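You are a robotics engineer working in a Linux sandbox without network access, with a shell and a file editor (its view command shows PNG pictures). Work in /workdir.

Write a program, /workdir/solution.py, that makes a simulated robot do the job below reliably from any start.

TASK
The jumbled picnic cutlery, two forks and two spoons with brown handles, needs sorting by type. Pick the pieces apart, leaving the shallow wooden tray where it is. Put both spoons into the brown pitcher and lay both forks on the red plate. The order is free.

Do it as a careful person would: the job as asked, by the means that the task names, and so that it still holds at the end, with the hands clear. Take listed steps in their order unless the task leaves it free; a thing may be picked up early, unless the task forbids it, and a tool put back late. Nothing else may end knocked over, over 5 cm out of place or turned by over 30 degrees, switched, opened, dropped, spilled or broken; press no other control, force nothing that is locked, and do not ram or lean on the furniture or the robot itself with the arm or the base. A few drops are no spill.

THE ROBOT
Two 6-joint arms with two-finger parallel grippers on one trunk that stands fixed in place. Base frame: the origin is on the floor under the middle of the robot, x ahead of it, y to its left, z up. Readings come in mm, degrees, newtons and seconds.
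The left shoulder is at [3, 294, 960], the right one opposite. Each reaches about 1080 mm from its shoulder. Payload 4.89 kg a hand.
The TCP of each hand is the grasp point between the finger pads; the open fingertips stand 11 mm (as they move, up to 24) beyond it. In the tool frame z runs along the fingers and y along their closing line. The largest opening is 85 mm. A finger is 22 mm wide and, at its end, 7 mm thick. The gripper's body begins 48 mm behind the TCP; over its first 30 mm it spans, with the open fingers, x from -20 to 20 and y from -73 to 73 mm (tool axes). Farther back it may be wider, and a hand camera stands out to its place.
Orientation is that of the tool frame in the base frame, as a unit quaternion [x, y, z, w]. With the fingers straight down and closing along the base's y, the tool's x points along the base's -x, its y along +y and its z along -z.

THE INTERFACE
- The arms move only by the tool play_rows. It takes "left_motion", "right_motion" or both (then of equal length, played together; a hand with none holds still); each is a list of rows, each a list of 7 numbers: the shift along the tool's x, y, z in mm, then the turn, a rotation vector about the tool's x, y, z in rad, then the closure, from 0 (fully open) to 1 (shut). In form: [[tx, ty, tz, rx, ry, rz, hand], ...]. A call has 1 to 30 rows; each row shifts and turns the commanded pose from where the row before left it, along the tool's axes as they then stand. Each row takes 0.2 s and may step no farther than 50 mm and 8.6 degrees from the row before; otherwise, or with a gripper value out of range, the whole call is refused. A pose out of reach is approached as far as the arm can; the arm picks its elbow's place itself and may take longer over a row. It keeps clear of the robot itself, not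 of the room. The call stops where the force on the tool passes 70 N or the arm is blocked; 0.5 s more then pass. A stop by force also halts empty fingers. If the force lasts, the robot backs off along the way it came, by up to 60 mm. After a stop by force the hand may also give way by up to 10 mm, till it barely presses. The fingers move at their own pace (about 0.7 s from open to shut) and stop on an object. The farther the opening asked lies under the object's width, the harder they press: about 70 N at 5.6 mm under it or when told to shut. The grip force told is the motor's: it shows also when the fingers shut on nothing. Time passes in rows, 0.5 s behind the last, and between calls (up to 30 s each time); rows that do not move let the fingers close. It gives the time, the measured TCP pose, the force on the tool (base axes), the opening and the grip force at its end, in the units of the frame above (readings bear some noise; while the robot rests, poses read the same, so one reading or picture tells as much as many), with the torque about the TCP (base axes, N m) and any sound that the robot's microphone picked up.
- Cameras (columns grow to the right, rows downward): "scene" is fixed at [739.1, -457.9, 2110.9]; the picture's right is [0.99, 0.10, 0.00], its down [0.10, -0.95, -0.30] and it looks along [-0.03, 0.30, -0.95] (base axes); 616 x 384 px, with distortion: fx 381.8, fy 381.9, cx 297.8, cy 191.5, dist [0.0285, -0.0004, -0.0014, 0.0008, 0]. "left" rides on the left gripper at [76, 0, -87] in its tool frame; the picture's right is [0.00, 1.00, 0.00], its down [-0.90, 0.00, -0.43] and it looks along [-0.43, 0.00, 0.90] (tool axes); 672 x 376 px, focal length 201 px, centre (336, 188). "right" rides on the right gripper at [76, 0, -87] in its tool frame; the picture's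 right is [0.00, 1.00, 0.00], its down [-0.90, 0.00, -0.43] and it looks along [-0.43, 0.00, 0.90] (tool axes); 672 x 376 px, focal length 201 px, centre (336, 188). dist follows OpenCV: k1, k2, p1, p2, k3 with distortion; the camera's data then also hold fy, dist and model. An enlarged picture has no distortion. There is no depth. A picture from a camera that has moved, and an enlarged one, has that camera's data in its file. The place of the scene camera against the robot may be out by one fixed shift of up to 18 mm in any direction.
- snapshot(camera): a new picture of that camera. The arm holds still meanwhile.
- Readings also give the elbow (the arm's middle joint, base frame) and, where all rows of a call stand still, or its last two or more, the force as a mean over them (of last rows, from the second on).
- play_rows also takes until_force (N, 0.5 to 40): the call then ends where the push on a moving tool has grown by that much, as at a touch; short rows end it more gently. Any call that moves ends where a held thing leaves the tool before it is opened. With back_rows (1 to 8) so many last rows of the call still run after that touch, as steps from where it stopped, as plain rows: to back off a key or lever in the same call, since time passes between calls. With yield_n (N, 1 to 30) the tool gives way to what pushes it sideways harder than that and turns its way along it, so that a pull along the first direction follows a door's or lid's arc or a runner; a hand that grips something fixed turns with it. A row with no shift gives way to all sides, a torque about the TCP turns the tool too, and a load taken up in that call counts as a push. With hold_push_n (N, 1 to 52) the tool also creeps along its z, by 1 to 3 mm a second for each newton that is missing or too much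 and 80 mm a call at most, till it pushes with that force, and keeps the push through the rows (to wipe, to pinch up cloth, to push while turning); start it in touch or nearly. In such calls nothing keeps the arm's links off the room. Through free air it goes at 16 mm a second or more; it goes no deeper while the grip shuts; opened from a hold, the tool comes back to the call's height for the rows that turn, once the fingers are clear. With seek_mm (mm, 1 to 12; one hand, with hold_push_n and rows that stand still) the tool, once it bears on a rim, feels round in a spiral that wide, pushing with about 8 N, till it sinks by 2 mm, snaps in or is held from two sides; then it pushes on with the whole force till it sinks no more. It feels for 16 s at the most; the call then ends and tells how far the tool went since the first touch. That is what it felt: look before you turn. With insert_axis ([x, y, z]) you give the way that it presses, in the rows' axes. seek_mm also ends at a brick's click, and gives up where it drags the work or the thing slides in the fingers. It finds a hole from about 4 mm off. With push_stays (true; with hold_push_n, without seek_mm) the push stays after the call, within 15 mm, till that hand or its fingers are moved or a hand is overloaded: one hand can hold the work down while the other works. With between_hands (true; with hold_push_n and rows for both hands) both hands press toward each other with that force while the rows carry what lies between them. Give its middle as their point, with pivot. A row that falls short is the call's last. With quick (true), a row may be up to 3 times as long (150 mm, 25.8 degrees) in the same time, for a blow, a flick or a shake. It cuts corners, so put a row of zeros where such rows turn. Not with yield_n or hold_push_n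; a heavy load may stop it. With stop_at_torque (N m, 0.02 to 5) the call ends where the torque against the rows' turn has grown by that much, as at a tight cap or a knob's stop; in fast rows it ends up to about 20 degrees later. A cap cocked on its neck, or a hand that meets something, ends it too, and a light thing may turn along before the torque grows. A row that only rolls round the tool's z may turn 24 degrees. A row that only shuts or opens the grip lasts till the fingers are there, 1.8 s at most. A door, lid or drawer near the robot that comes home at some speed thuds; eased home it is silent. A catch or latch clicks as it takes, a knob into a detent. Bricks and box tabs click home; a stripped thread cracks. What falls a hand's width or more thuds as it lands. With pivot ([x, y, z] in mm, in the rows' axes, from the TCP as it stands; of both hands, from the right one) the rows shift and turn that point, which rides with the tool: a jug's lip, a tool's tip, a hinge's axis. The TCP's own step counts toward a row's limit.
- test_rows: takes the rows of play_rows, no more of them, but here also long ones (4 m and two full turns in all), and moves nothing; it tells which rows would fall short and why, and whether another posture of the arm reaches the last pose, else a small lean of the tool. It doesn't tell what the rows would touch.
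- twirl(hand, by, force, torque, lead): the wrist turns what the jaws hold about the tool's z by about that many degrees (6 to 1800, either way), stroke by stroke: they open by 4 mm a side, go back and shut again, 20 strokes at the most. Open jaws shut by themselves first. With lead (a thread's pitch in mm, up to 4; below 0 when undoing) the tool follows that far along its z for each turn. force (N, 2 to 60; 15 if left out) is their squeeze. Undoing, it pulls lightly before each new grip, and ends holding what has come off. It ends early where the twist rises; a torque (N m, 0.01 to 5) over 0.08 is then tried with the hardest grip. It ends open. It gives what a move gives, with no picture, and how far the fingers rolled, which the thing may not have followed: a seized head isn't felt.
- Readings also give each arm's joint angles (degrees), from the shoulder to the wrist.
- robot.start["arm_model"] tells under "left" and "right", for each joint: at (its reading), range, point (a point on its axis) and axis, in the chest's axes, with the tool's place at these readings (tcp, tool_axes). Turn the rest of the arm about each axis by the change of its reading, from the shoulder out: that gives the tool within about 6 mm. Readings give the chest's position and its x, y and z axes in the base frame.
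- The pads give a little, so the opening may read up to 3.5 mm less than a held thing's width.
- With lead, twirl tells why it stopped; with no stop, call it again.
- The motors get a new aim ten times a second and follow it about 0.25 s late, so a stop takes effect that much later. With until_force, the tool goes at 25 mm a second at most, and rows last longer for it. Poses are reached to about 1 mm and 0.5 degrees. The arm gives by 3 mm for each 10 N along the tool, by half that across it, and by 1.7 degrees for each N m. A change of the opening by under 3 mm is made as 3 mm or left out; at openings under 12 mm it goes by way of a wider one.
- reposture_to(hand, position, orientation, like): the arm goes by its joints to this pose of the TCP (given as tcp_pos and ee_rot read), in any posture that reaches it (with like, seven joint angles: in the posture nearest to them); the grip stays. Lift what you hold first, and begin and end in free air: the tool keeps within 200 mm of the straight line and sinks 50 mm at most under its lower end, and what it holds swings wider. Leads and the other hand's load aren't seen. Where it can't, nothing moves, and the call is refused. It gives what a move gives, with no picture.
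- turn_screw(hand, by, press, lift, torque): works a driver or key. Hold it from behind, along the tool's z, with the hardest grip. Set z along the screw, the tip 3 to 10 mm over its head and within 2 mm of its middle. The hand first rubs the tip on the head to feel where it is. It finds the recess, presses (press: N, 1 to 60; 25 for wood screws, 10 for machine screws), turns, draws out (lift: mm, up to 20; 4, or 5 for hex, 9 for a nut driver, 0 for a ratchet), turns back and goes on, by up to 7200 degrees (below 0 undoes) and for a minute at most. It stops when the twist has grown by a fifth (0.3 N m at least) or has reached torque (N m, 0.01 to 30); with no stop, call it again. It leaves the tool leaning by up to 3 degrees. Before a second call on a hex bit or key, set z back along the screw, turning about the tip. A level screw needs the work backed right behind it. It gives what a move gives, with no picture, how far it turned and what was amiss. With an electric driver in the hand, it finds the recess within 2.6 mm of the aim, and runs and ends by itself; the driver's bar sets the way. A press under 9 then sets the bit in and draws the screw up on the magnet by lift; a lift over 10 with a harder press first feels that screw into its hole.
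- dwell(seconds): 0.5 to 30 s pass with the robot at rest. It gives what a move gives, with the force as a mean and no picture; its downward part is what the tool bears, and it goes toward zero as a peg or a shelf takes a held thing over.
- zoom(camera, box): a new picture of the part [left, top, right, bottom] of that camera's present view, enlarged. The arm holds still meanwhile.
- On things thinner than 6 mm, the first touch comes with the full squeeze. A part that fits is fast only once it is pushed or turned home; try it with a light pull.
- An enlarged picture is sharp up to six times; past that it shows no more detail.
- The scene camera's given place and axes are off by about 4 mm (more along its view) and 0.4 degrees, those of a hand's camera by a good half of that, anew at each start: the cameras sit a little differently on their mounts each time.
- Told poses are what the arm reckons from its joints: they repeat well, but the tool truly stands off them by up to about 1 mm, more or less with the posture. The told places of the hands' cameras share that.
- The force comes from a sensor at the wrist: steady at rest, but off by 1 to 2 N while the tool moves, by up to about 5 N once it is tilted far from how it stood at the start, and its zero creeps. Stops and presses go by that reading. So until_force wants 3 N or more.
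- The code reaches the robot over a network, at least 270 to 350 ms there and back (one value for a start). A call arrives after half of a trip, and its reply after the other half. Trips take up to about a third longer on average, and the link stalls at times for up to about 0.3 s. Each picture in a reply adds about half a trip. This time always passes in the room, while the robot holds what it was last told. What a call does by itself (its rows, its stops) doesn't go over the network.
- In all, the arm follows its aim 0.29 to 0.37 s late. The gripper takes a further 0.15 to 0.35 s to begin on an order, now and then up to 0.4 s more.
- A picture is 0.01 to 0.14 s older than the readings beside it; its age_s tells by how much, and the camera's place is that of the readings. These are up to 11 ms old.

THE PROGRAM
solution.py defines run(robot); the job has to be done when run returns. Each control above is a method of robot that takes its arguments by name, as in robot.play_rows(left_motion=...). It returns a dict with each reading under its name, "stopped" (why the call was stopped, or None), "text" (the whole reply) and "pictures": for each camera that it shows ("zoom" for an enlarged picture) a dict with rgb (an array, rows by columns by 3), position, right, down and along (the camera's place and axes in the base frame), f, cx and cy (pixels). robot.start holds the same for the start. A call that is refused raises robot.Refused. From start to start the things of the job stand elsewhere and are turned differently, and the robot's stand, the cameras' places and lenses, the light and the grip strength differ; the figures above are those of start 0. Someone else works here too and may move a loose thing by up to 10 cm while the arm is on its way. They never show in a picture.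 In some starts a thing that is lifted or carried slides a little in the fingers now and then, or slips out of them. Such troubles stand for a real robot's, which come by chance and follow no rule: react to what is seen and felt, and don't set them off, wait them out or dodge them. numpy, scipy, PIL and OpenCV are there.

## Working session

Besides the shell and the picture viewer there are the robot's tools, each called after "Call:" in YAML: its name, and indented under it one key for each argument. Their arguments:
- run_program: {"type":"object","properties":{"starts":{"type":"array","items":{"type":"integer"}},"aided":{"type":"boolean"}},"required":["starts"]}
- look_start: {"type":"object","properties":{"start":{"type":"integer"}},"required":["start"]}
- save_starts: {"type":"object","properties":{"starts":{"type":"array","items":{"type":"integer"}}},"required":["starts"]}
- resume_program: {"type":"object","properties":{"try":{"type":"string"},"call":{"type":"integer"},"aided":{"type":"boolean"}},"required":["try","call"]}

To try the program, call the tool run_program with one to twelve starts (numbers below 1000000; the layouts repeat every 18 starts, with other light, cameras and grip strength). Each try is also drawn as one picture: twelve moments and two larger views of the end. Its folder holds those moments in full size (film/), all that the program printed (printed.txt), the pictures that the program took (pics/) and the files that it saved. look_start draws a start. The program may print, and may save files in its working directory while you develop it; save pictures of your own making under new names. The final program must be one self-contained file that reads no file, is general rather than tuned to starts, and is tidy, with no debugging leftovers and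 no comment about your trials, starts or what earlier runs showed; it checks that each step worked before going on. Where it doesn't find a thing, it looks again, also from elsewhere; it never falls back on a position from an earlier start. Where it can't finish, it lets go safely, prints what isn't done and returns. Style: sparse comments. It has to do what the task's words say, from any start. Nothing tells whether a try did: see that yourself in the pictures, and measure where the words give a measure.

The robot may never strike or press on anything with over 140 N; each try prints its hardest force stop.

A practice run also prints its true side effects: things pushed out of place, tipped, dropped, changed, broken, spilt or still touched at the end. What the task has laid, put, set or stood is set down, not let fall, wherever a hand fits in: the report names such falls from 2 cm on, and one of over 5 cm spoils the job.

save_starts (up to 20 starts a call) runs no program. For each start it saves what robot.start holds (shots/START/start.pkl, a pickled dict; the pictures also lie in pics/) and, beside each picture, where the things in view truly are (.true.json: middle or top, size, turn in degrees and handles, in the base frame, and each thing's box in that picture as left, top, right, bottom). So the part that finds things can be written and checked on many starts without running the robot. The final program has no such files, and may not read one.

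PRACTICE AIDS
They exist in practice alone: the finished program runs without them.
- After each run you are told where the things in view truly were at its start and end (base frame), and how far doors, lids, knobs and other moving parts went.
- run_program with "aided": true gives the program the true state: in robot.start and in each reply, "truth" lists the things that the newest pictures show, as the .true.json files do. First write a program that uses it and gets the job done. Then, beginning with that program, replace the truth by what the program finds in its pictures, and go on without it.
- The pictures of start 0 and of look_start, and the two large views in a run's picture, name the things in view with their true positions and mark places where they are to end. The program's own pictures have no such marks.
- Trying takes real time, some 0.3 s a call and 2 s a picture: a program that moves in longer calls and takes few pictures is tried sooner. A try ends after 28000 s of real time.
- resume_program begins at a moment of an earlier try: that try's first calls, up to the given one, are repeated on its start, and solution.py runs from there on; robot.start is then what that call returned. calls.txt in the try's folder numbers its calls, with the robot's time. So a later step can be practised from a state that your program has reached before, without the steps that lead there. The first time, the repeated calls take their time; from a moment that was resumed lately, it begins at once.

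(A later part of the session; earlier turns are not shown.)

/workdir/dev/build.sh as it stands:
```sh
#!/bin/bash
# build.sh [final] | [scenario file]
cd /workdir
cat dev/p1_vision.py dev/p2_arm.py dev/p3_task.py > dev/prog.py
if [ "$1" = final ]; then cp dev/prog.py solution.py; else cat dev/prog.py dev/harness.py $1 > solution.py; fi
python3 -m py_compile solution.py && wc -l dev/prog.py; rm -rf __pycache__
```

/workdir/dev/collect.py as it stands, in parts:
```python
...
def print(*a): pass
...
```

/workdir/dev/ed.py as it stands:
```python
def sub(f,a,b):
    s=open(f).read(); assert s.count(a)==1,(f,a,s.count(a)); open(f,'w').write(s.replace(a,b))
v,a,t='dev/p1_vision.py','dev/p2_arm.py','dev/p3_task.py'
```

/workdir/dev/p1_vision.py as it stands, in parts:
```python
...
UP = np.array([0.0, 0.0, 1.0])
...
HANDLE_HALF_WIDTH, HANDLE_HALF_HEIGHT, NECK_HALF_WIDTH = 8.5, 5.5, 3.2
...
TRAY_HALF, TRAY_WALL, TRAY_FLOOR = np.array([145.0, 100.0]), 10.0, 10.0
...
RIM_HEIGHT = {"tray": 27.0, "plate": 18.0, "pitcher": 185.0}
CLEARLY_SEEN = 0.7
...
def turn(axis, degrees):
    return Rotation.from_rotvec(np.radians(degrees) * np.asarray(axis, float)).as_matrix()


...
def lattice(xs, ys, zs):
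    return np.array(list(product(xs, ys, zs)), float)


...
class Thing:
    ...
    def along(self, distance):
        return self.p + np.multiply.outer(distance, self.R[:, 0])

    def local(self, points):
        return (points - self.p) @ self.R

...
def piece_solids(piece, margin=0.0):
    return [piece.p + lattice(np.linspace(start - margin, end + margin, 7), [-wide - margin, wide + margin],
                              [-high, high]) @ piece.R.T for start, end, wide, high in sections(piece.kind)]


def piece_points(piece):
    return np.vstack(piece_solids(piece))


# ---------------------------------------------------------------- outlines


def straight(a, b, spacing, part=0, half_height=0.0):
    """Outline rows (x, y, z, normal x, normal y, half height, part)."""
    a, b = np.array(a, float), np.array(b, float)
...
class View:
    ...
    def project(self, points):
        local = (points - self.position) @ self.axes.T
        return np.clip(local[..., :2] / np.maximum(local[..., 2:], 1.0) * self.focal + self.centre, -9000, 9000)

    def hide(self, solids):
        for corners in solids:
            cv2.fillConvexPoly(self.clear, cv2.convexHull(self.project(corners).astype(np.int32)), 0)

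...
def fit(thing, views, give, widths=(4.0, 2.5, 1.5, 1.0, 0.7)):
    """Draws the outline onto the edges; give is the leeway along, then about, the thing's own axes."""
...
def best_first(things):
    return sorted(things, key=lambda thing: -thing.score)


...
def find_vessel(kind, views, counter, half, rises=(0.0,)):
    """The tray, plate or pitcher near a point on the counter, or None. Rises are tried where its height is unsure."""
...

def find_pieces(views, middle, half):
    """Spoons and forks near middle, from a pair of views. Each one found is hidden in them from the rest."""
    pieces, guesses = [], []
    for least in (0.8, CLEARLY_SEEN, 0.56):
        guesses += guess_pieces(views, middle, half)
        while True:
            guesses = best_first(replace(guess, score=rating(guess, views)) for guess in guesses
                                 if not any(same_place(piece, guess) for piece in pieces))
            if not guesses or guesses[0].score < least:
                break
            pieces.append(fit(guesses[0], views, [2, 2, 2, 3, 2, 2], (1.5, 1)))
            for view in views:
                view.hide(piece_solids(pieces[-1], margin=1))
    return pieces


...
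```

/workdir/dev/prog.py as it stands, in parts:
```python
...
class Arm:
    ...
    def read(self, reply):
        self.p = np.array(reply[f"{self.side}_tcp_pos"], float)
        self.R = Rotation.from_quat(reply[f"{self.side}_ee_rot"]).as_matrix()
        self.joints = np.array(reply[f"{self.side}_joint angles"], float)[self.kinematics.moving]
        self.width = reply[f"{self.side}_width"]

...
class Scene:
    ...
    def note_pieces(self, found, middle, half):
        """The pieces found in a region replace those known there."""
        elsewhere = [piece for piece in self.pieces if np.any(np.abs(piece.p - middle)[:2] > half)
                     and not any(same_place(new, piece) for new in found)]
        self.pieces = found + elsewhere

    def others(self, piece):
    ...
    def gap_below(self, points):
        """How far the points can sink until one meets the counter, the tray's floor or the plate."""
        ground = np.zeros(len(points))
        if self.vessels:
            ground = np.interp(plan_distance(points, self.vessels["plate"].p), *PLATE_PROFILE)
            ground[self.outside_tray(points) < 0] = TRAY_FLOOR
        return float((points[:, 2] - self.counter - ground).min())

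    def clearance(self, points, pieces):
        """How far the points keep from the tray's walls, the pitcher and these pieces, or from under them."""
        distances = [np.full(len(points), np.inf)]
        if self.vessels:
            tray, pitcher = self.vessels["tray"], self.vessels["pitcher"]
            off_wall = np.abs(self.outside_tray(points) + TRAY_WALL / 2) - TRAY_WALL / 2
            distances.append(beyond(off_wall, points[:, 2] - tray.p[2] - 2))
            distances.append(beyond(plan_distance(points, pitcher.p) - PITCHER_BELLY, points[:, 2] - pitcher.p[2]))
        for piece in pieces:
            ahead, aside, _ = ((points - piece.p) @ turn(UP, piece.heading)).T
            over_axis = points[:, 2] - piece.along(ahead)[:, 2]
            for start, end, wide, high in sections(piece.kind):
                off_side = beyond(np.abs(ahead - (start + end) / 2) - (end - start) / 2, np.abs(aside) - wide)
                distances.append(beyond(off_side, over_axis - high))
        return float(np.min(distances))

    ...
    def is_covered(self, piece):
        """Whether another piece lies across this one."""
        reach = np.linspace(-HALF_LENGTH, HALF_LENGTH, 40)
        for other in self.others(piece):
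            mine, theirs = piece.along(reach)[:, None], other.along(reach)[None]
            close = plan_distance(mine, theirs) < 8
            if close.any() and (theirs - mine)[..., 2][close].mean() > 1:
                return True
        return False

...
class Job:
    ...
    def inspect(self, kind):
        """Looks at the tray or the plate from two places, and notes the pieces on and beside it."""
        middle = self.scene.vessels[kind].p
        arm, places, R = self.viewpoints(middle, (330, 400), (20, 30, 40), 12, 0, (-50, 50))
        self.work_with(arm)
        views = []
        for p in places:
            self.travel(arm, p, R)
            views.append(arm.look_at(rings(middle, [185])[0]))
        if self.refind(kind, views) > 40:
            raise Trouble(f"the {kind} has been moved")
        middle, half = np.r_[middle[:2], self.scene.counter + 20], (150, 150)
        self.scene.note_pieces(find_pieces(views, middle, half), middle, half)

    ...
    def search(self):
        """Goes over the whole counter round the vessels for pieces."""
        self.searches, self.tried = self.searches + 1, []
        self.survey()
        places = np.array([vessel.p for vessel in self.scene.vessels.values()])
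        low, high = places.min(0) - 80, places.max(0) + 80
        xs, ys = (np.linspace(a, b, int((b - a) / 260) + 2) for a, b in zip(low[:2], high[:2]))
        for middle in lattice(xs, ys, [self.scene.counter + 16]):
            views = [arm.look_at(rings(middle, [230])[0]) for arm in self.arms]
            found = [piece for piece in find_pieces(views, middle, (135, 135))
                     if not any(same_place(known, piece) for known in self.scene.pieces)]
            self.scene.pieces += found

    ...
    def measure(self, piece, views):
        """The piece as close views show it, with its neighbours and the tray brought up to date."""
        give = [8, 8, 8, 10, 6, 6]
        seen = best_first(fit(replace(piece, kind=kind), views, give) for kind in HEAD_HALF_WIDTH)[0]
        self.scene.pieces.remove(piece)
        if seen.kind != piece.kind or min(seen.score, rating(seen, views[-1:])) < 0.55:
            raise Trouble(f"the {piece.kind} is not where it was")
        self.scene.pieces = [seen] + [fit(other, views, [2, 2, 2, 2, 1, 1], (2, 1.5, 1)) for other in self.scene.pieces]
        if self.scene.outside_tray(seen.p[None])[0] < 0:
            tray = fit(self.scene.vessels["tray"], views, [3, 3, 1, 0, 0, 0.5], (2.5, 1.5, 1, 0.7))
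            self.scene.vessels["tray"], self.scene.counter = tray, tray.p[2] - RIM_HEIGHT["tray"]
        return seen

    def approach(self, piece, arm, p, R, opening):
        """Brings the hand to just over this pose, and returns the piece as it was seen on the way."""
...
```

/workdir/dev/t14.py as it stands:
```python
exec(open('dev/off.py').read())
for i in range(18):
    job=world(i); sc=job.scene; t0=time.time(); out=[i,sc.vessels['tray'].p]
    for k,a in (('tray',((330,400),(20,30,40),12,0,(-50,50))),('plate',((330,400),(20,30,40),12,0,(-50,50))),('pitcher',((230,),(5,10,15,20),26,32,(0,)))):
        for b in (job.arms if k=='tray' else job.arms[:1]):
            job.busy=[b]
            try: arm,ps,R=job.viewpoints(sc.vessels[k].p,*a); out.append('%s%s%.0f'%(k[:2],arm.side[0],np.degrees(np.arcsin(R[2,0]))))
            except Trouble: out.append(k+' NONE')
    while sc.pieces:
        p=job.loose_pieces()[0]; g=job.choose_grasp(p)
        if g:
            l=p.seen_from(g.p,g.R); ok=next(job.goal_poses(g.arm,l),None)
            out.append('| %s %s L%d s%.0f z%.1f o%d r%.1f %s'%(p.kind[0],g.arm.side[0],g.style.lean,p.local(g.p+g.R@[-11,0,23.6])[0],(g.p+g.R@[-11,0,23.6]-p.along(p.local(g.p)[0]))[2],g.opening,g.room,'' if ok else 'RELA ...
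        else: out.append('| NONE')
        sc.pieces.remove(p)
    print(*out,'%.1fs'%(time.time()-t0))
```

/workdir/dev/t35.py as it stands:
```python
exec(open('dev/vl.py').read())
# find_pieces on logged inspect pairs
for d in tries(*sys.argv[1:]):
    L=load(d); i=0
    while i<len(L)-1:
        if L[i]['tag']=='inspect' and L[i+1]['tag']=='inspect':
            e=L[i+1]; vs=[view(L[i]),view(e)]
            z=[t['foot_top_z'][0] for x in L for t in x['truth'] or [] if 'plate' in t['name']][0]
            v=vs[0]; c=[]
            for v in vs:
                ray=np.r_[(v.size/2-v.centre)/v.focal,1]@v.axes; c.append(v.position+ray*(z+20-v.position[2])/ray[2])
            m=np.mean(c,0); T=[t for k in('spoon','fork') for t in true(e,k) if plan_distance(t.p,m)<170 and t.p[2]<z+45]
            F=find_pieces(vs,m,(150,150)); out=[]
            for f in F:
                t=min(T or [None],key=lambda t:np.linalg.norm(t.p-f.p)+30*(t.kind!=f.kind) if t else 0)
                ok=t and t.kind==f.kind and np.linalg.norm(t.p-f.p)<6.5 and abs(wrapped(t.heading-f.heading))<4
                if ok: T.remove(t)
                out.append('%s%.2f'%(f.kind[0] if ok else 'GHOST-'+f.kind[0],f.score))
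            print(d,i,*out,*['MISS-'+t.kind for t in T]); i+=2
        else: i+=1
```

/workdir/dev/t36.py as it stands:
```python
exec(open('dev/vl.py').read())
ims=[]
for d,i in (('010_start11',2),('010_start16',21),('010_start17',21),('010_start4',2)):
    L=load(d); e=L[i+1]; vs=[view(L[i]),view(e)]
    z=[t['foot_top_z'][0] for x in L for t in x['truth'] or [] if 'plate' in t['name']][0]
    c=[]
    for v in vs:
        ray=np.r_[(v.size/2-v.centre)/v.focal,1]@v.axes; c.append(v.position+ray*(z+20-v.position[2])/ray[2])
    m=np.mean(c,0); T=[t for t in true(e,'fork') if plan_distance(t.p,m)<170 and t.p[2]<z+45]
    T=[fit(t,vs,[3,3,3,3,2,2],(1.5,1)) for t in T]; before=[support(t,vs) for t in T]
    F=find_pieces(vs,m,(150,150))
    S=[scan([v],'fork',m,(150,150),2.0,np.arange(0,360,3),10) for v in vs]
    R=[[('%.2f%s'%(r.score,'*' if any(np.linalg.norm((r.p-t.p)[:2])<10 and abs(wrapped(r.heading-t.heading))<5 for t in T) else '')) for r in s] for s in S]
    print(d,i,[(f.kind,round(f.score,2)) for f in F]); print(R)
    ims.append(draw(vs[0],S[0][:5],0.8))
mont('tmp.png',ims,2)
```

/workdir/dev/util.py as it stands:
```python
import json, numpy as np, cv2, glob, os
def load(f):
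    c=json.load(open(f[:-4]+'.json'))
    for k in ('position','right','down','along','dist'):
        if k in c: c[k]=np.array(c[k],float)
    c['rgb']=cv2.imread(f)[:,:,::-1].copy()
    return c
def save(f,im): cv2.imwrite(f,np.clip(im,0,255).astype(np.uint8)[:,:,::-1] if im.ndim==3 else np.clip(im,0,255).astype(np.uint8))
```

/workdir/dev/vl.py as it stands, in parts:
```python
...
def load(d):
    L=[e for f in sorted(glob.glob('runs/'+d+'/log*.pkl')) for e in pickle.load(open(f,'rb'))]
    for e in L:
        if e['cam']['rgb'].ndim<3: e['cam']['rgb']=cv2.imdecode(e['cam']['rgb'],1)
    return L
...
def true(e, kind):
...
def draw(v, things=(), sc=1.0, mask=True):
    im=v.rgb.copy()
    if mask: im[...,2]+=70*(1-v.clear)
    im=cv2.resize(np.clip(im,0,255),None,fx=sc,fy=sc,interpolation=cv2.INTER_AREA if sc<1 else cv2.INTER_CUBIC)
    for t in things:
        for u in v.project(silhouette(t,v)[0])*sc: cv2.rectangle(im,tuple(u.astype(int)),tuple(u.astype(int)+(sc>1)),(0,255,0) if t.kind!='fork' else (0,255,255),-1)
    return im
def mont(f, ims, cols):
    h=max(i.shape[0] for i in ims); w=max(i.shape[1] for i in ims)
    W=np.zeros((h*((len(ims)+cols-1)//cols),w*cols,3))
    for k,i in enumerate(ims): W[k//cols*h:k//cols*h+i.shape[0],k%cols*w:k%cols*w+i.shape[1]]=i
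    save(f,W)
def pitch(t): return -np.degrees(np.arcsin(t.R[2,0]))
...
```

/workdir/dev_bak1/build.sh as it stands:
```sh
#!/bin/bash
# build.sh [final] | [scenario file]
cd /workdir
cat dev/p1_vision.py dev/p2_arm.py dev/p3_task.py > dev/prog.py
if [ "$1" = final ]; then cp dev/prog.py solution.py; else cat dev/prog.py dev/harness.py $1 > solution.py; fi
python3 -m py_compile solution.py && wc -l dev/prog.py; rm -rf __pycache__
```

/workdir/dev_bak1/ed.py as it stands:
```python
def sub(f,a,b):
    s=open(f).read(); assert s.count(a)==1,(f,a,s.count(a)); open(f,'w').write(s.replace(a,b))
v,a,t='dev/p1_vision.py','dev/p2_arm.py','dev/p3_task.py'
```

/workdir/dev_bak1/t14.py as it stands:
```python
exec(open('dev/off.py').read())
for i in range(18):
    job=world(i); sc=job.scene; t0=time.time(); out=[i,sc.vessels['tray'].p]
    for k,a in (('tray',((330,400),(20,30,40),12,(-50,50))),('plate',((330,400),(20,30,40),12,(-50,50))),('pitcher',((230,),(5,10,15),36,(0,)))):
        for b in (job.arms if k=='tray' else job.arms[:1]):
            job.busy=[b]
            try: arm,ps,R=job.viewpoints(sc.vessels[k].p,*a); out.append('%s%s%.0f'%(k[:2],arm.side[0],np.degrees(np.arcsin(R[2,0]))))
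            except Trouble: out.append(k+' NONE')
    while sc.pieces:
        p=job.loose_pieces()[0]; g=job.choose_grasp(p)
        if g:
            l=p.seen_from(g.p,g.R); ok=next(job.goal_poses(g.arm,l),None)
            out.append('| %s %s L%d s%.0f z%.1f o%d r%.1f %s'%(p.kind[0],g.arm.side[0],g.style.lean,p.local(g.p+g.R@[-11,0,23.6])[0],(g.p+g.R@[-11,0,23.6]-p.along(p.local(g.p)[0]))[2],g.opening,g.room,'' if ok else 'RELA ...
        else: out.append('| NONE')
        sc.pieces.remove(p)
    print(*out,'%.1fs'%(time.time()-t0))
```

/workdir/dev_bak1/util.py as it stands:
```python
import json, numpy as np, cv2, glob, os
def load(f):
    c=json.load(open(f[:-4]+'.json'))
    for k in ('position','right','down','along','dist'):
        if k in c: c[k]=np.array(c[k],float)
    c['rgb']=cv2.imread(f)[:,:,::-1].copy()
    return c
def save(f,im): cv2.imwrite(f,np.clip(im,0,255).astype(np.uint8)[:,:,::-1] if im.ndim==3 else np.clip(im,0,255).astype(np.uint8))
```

View /workdir/tmp.png

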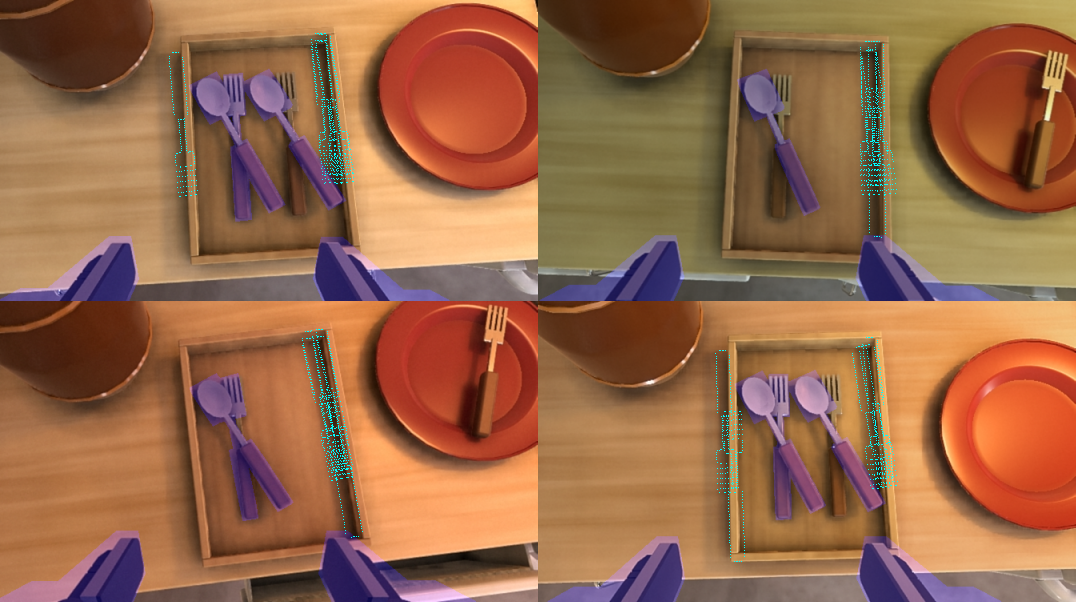

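```bash
cd /workdir && cat > /tmp/e3.py <<'EOF'
exec(open('dev/ed.py').read())
sub(v,'''def piece_points(piece):
    return np.vstack(piece_solids(piece))
''','''def piece_points(piece):
    return np.vstack(piece_solids(piece))


def wall_solids(tray):
    (x, y), thick, heights = TRAY_HALF + 1, TRAY_WALL + 2, (0, TRAY_FLOOR - RIM_HEIGHT["tray"])
    walls = lattice([-x, x], [y, y - thick], heights), lattice([x, x - thick], [-y, y], heights)
    return [tray.p + wall * [side, side, 1] @ tray.R.T for wall, side in product(walls, (-1, 1))]
''')
sub(v,'''def find_pieces(views, middle, half):
    """Spoons and forks near middle, from a pair of views. Each one found is hidden in them from the rest."""
    pieces, guesses = [], []
    for least in (0.8, CLEARLY_SEEN, 0.56):
''','''def find_pieces(views, middle, half, tray):
    """Spoons and forks near middle, from a pair of views. What is known already is hidden in them from the rest."""
    for view in views:
        view.hide(wall_solids(tray))
    pieces, guesses = [], []
    for least in (CLEARLY_SEEN, 0.56):
''')
sub(t,'find_pieces(views, middle, half), middle','find_pieces(views, middle, half, self.scene.vessels["tray"]), middle')
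sub(t,'find_pieces(views, middle, (135, 135))','find_pieces(views, middle, (135, 135), self.scene.vessels["tray"])')
for f in ('dev/t35.py','dev/t36.py'):
    s=open(f).read().replace("F=find_pieces(vs,m,(150,150))","F=find_pieces(vs,m,(150,150),tray_of(L,z))"); open(f,'w').write(s)
open('dev/vl.py','a').write('''
def tray_of(L,z):
    if 'tray' not in L[0]:
        m=np.mean([t.p for t in true(L[3],'fork')],0); L[0]['tray']=find_vessel('tray',[view(L[2]),view(L[3])],np.r_[m[:2],z],(125,125))
    return L[0]['tray']
''')
EOF
python3 /tmp/e3.py && dev/build.sh && time python3 dev/t35.py '010*' '008*' | awk '{printf "%s ; ", substr($0,10)} END{print ""}'
```

```text
1249 dev/prog.py
11 2 s0.90 s0.72 f0.89 f0.77 ; 11 11 f0.86 s0.71 f0.88 ; 11 19 f0.92 ; 11 21 s0.78 f0.86 ; 11 30 f0.85 ; 11 38 f0.93 f0.92 ; 11 40 ; 13 2 s0.90 f0.93 s0.88 f0.88 ; 13 10 s0.88 f0.90 f0.85 ; 13 19 f0.88 f0.87 ; 13 27 f0.97 ; 13 29 f0.92 ; 13 37 f0.95 f0.94 ; 13 39 ; 14 2 s0.90 s0.78 f0.80 GHOST-f0.62 MISS-fork ; 14 11 f0.82 s0.82 f0.83 ; 14 20 f0.82 f0.78 ; 14 24 f0.91 f0.91 ; 14 32 f0.96 ; 14 34 f0.89 ; 14 42 f0.95 f0.96 ; 14 44 ; 16 2 s0.92 s0.72 f0.88 GHOST-f0.73 MISS-fork ; 16 11 f0.81 s0.75 f0.89 ; 16 19 f0.94 ; 16 21 s0.84 GHOST-f0.79 MISS-fork ; 16 30 f0.83 ; 16 38 f0.93 f0.92 ; 16 40 ; 17 2 s0.90 s0.85 f0.88 f0.80 ; 17 11 f0.89 s0.85 f0.79 ; 17 19 f0.92 ; 17 21 s0.84 f0.77 ; 17 30 f0.90 ; 17 38 f0.92 f0.90 ; 17 40 ; 4 2 s0.90 s0.80 f0.94 GHOST-f0.73 MISS-fork ; 4 11 f0.90 s0.79 f0.93 ; 4 19 f0.97 ; 4 21 s0.80 f0.95 ; 4 30 f0.87 ; 4 38 f0.97 f0.94 ; 4 40 ; 2 2 s0.93 s0.79 f0.91 GHOST-f0.88 MISS-fork ; 2 11 f0.77 s0.75 f0.92 ; 2 20 f0.85 f0.82 ; 2 28 f0.91 ; 2 30 f0.83 ; 2 38 f0.95 f0.94 ; 2 40 ; 
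real	1m18.088s
user	1m18.103s
sys	0m0.132s
```

```bash
cd /workdir && cat > dev/t36.py <<'EOF'
exec(open('dev/vl.py').read())
ims=[]
for d,i in (('010_start14',2),('010_start16',21),('008_start2',2),('010_start4',2)):
    L=load(d); e=L[i+1]; vs=[view(L[i]),view(e)]
    z=[t['foot_top_z'][0] for x in L for t in x['truth'] or [] if 'plate' in t['name']][0]
    c=[]
    for v in vs:
        ray=np.r_[(v.size/2-v.centre)/v.focal,1]@v.axes; c.append(v.position+ray*(z+20-v.position[2])/ray[2])
    m=np.mean(c,0)
    F=find_pieces(vs,m,(150,150),tray_of(L,z))
    for f in F:
        t=min(true(e,f.kind),key=lambda t:np.linalg.norm(t.p-f.p)); print(d,f.kind,'%.2f'%f.score,t.local(f.p),'%.1f %.1f'%(f.heading-t.heading,pitch(f)-pitch(t)))
    u=vs[0].project(m).astype(int)
    ims.append(draw(vs[0],F,2,mask=False)[max(0,2*u[1]-250):2*u[1]+250,2*u[0]-250:2*u[0]+250])
mont('tmp.png',ims,2)
EOF
python3 dev/t36.py
```

```text
010_start14 spoon 0.90 [0.7  0.8  0.19] 0.3 -0.8
010_start14 spoon 0.78 [ 0.89  0.98 -1.  ] -0.1 -1.0
010_start14 fork 0.80 [-1.72  0.1   2.63] -0.6 -1.4
010_start14 fork 0.62 [ 1.02  4.31 -0.77] -4.3 -1.6
010_start16 spoon 0.84 [ 0.51  0.69 -2.65] -0.6 -0.4
010_start16 fork 0.79 [-4.46 -1.18  9.42] -0.8 2.4
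008_start2 spoon 0.93 [-0.48  1.88 -1.49] 0.6 -0.5
008_start2 spoon 0.79 [-0.18  2.54 -1.08] -0.4 -0.1
008_start2 fork 0.91 [-1.89  1.11  0.29] 0.4 0.6
008_start2 fork 0.88 [ 0.    1.2  -7.69] 0.5 -3.7
010_start4 spoon 0.90 [ 1.11 -0.43 -0.78] 0.0 -0.8
010_start4 spoon 0.80 [ 1.77 -0.56 -1.03] 0.1 -0.7
010_start4 fork 0.94 [ 1.34 -1.06 -0.93] -0.4 -0.5
010_start4 fork 0.73 [3.66 4.56 3.68] 4.4 3.9
```

View /workdir/tmp.png

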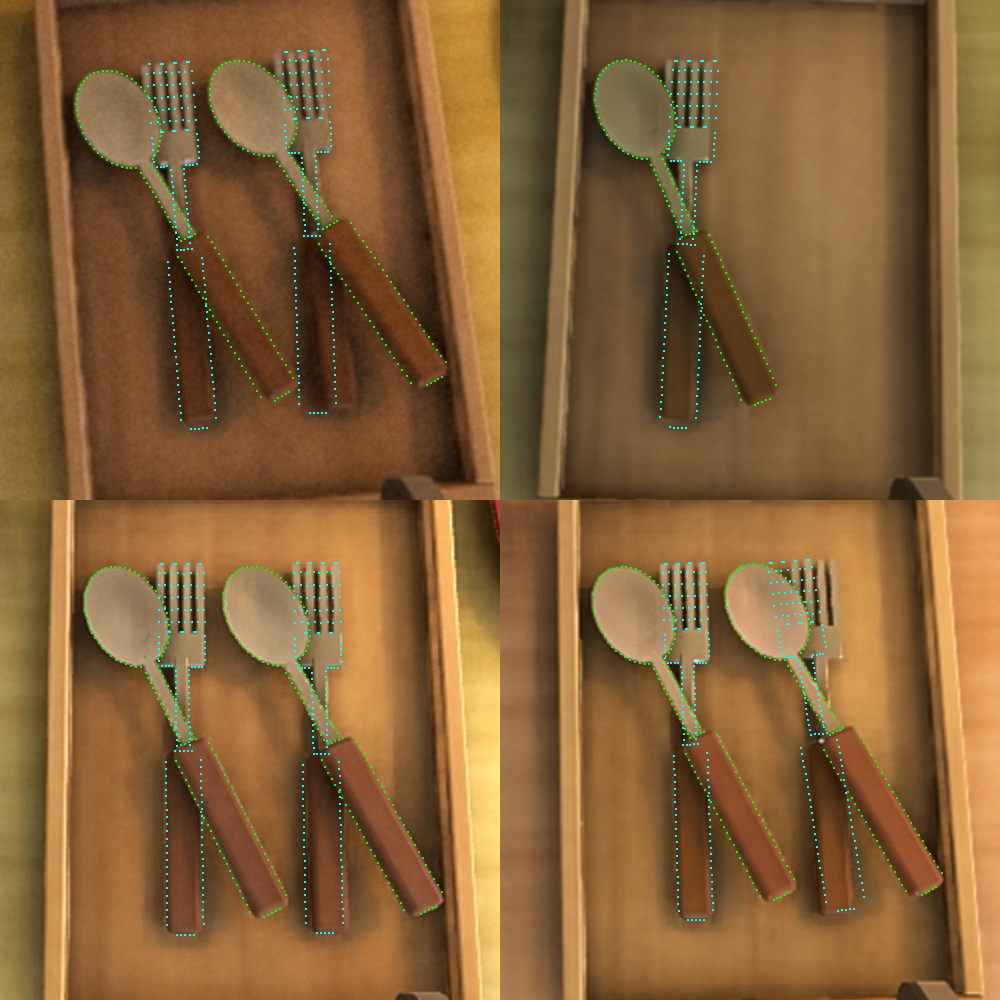

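```bash
cd /workdir && cat > /tmp/e3.py <<'EOF'
exec(open('dev/ed.py').read())
sub(v,'''def find_pieces(views''','''def polish(piece, views):
    """Fits again from poses round about, since shadows and tines hold an outline in wrong places."""
    starts = [piece]
    for view, depth in product(views, (-8, 8)):
        ray = piece.p - view.position
        starts.append(replace(piece, p=piece.p + depth * ray / np.linalg.norm(ray)))
    for end, spin in product(piece.along(np.array([-70, 70])), (turn(UP, -4), turn(UP, 4))):
        starts.append(replace(piece, p=end + spin @ (piece.p - end), R=spin @ piece.R))
    return best_first(fit(start, views, [4, 4, 4, 5, 4, 3], (2, 1.5, 1)) for start in starts)[0]


def find_pieces(views''')
sub(v,'pieces.append(fit(guesses[0], views, [2, 2, 2, 3, 2, 2], (1.5, 1)))','pieces.append(polish(guesses.pop(0), views))')
s=open('dev/t35.py').read().replace("out.append('%s%.2f'%(f.kind[0] if ok else 'GHOST-'+f.kind[0],f.score))","out.append('%s%.2f%s'%(f.kind[0] if ok else 'GHOST-'+f.kind[0],f.score,'(%+.0f)'%(f.p-t.p)[2] if t and abs(f.p-t.p)[2]>3 else ''))"); open('dev/t35.py','w').write(s)
EOF
python3 /tmp/e3.py && dev/build.sh && time python3 dev/t35.py '010*' '008*' | awk '{printf "%s ; ", substr($0,10)} END{print ""}'
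```

```text
1260 dev/prog.py
11 2 s0.91 s0.78 f0.89 f0.79(-6) ; 11 11 f0.86(-4) s0.73(-4) f0.89 ; 11 19 f0.92 ; 11 21 s0.79 f0.87 ; 11 30 f0.85 ; 11 38 f0.94 f0.93 ; 11 40 ; 13 2 s0.90 f0.94 s0.93 f0.89 ; 13 10 s0.92 f0.91 f0.87(-3) ; 13 19 f0.88(-3) f0.87(-3) ; 13 27 f0.97 ; 13 29 f0.93(-4) ; 13 37 f0.95 f0.94 ; 13 39 ; 14 2 s0.90 s0.78 f0.82(+3) f0.78 ; 14 11 GHOST-f0.83(-6) s0.82 f0.84 MISS-fork ; 14 20 f0.82(-4) GHOST-f0.78(-6) MISS-fork ; 14 24 f0.92(-3) f0.91(-5) ; 14 32 f0.96 ; 14 34 f0.90(-3) ; 14 42 f0.96 f0.96 ; 14 44 ; 16 2 s0.92 s0.77 f0.89 GHOST-f0.74(+11) MISS-fork ; 16 11 GHOST-f0.81(-7) s0.79 f0.89 MISS-fork ; 16 19 f0.95 ; 16 21 s0.85(-4) f0.90 ; 16 30 f0.84(-3) ; 16 38 f0.93 f0.92 ; 16 40 ; 17 2 s0.91 s0.85 f0.89 f0.79 ; 17 11 f0.89 s0.86 f0.80 ; 17 19 f0.94 ; 17 21 s0.85 f0.78(-5) ; 17 30 f0.90 ; 17 38 f0.92 f0.92 ; 17 40 ; 4 2 s0.93 s0.81 f0.94 f0.82 ; 4 11 f0.90 s0.80 f0.93 ; 4 19 f0.97 ; 4 21 s0.83(-4) f0.95 ; 4 30 f0.89(-4) ; 4 38 f0.97 f0.94 ; 4 40 ; 2 2 s0.94 s0.79 f0.92 GHOST-f0.88(-7) MISS-fork ; 2 11 GHOST-f0.83(-6) s0.79 f0.92 MISS-fork ; 2 20 f0.85 f0.83 ; 2 28 f0.92 ; 2 30 f0.84 ; 2 38 f0.95 f0.94 ; 2 40 ; 
real	1m25.239s
user	1m25.243s
sys	0m0.132s
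```

```bash
cd /workdir && cat > /tmp/e3.py <<'EOF'
exec(open('dev/ed.py').read())
sub(t,'        self.pieces = found + elsewhere\n','        self.pieces = [self.grounded(piece) for piece in found] + elsewhere\n')
sub(t,'''    def clearance(self, points, pieces):''','''    def grounded(self, piece):
        """The piece, raised if its shadow made it look sunk into what it lies on."""
        sunk = HANDLE_HALF_HEIGHT - self.gap_below(piece.along(np.array([-50])))
        return replace(piece, p=piece.p + max(sunk, 0) * UP)

    def clearance(self, points, pieces):''')
sub(t,'[close].mean() > 1:','[close].mean() > 4:')
sub(t,'''        self.scene.pieces = [seen] + [fit(other, views, [2, 2, 2, 2, 1, 1], (2, 1.5, 1)) for other in self.scene.pieces]
''','''        others = [fit(other, views, [2, 2, 2, 2, 1, 1], (2, 1.5, 1)) for other in self.scene.pieces]
''')
sub(t,'''tray.p[2] - RIM_HEIGHT["tray"]
        return seen
''','''tray.p[2] - RIM_HEIGHT["tray"]
        self.scene.pieces = [self.scene.grounded(each) for each in (seen, *others)]
        return self.scene.pieces[0]
''')
EOF
python3 /tmp/e3.py && dev/build.sh && python3 dev/t14.py | cut -c1-150 | head -3; df -h /workdir | tail -1; nproc
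```

```text
1266 dev/prog.py
0 [ 822. -101.  920.] trl32 trr32 plr32 pil27 | s l L45 s-75 z-9.7 o30 r3.5  | s l L45 s-68 z-7.2 o26 r3.5  | f r L25 s-28 z-4.5 o30 r28.4  | f r L25 
1 [824.  74. 927.] trl32 trr32 pll32 pil27 | s l L45 s-75 z-9.7 o30 r3.5  | s l L45 s-68 z-7.2 o26 r3.5  | f r L25 s-28 z-4.5 o30 r28.4  | f r L25 s-2
2 [747. -20. 917.] trl32 trr32 plr32 pil27 | s l L45 s-68 z-7.2 o30 r4.2  | s l L45 s-68 z-7.2 o26 r3.6  | f r L25 s-28 z-4.5 o30 r28.3  | f r L25 s-2
/dev/vda        252G  2.2G   80G   3% /
2
```

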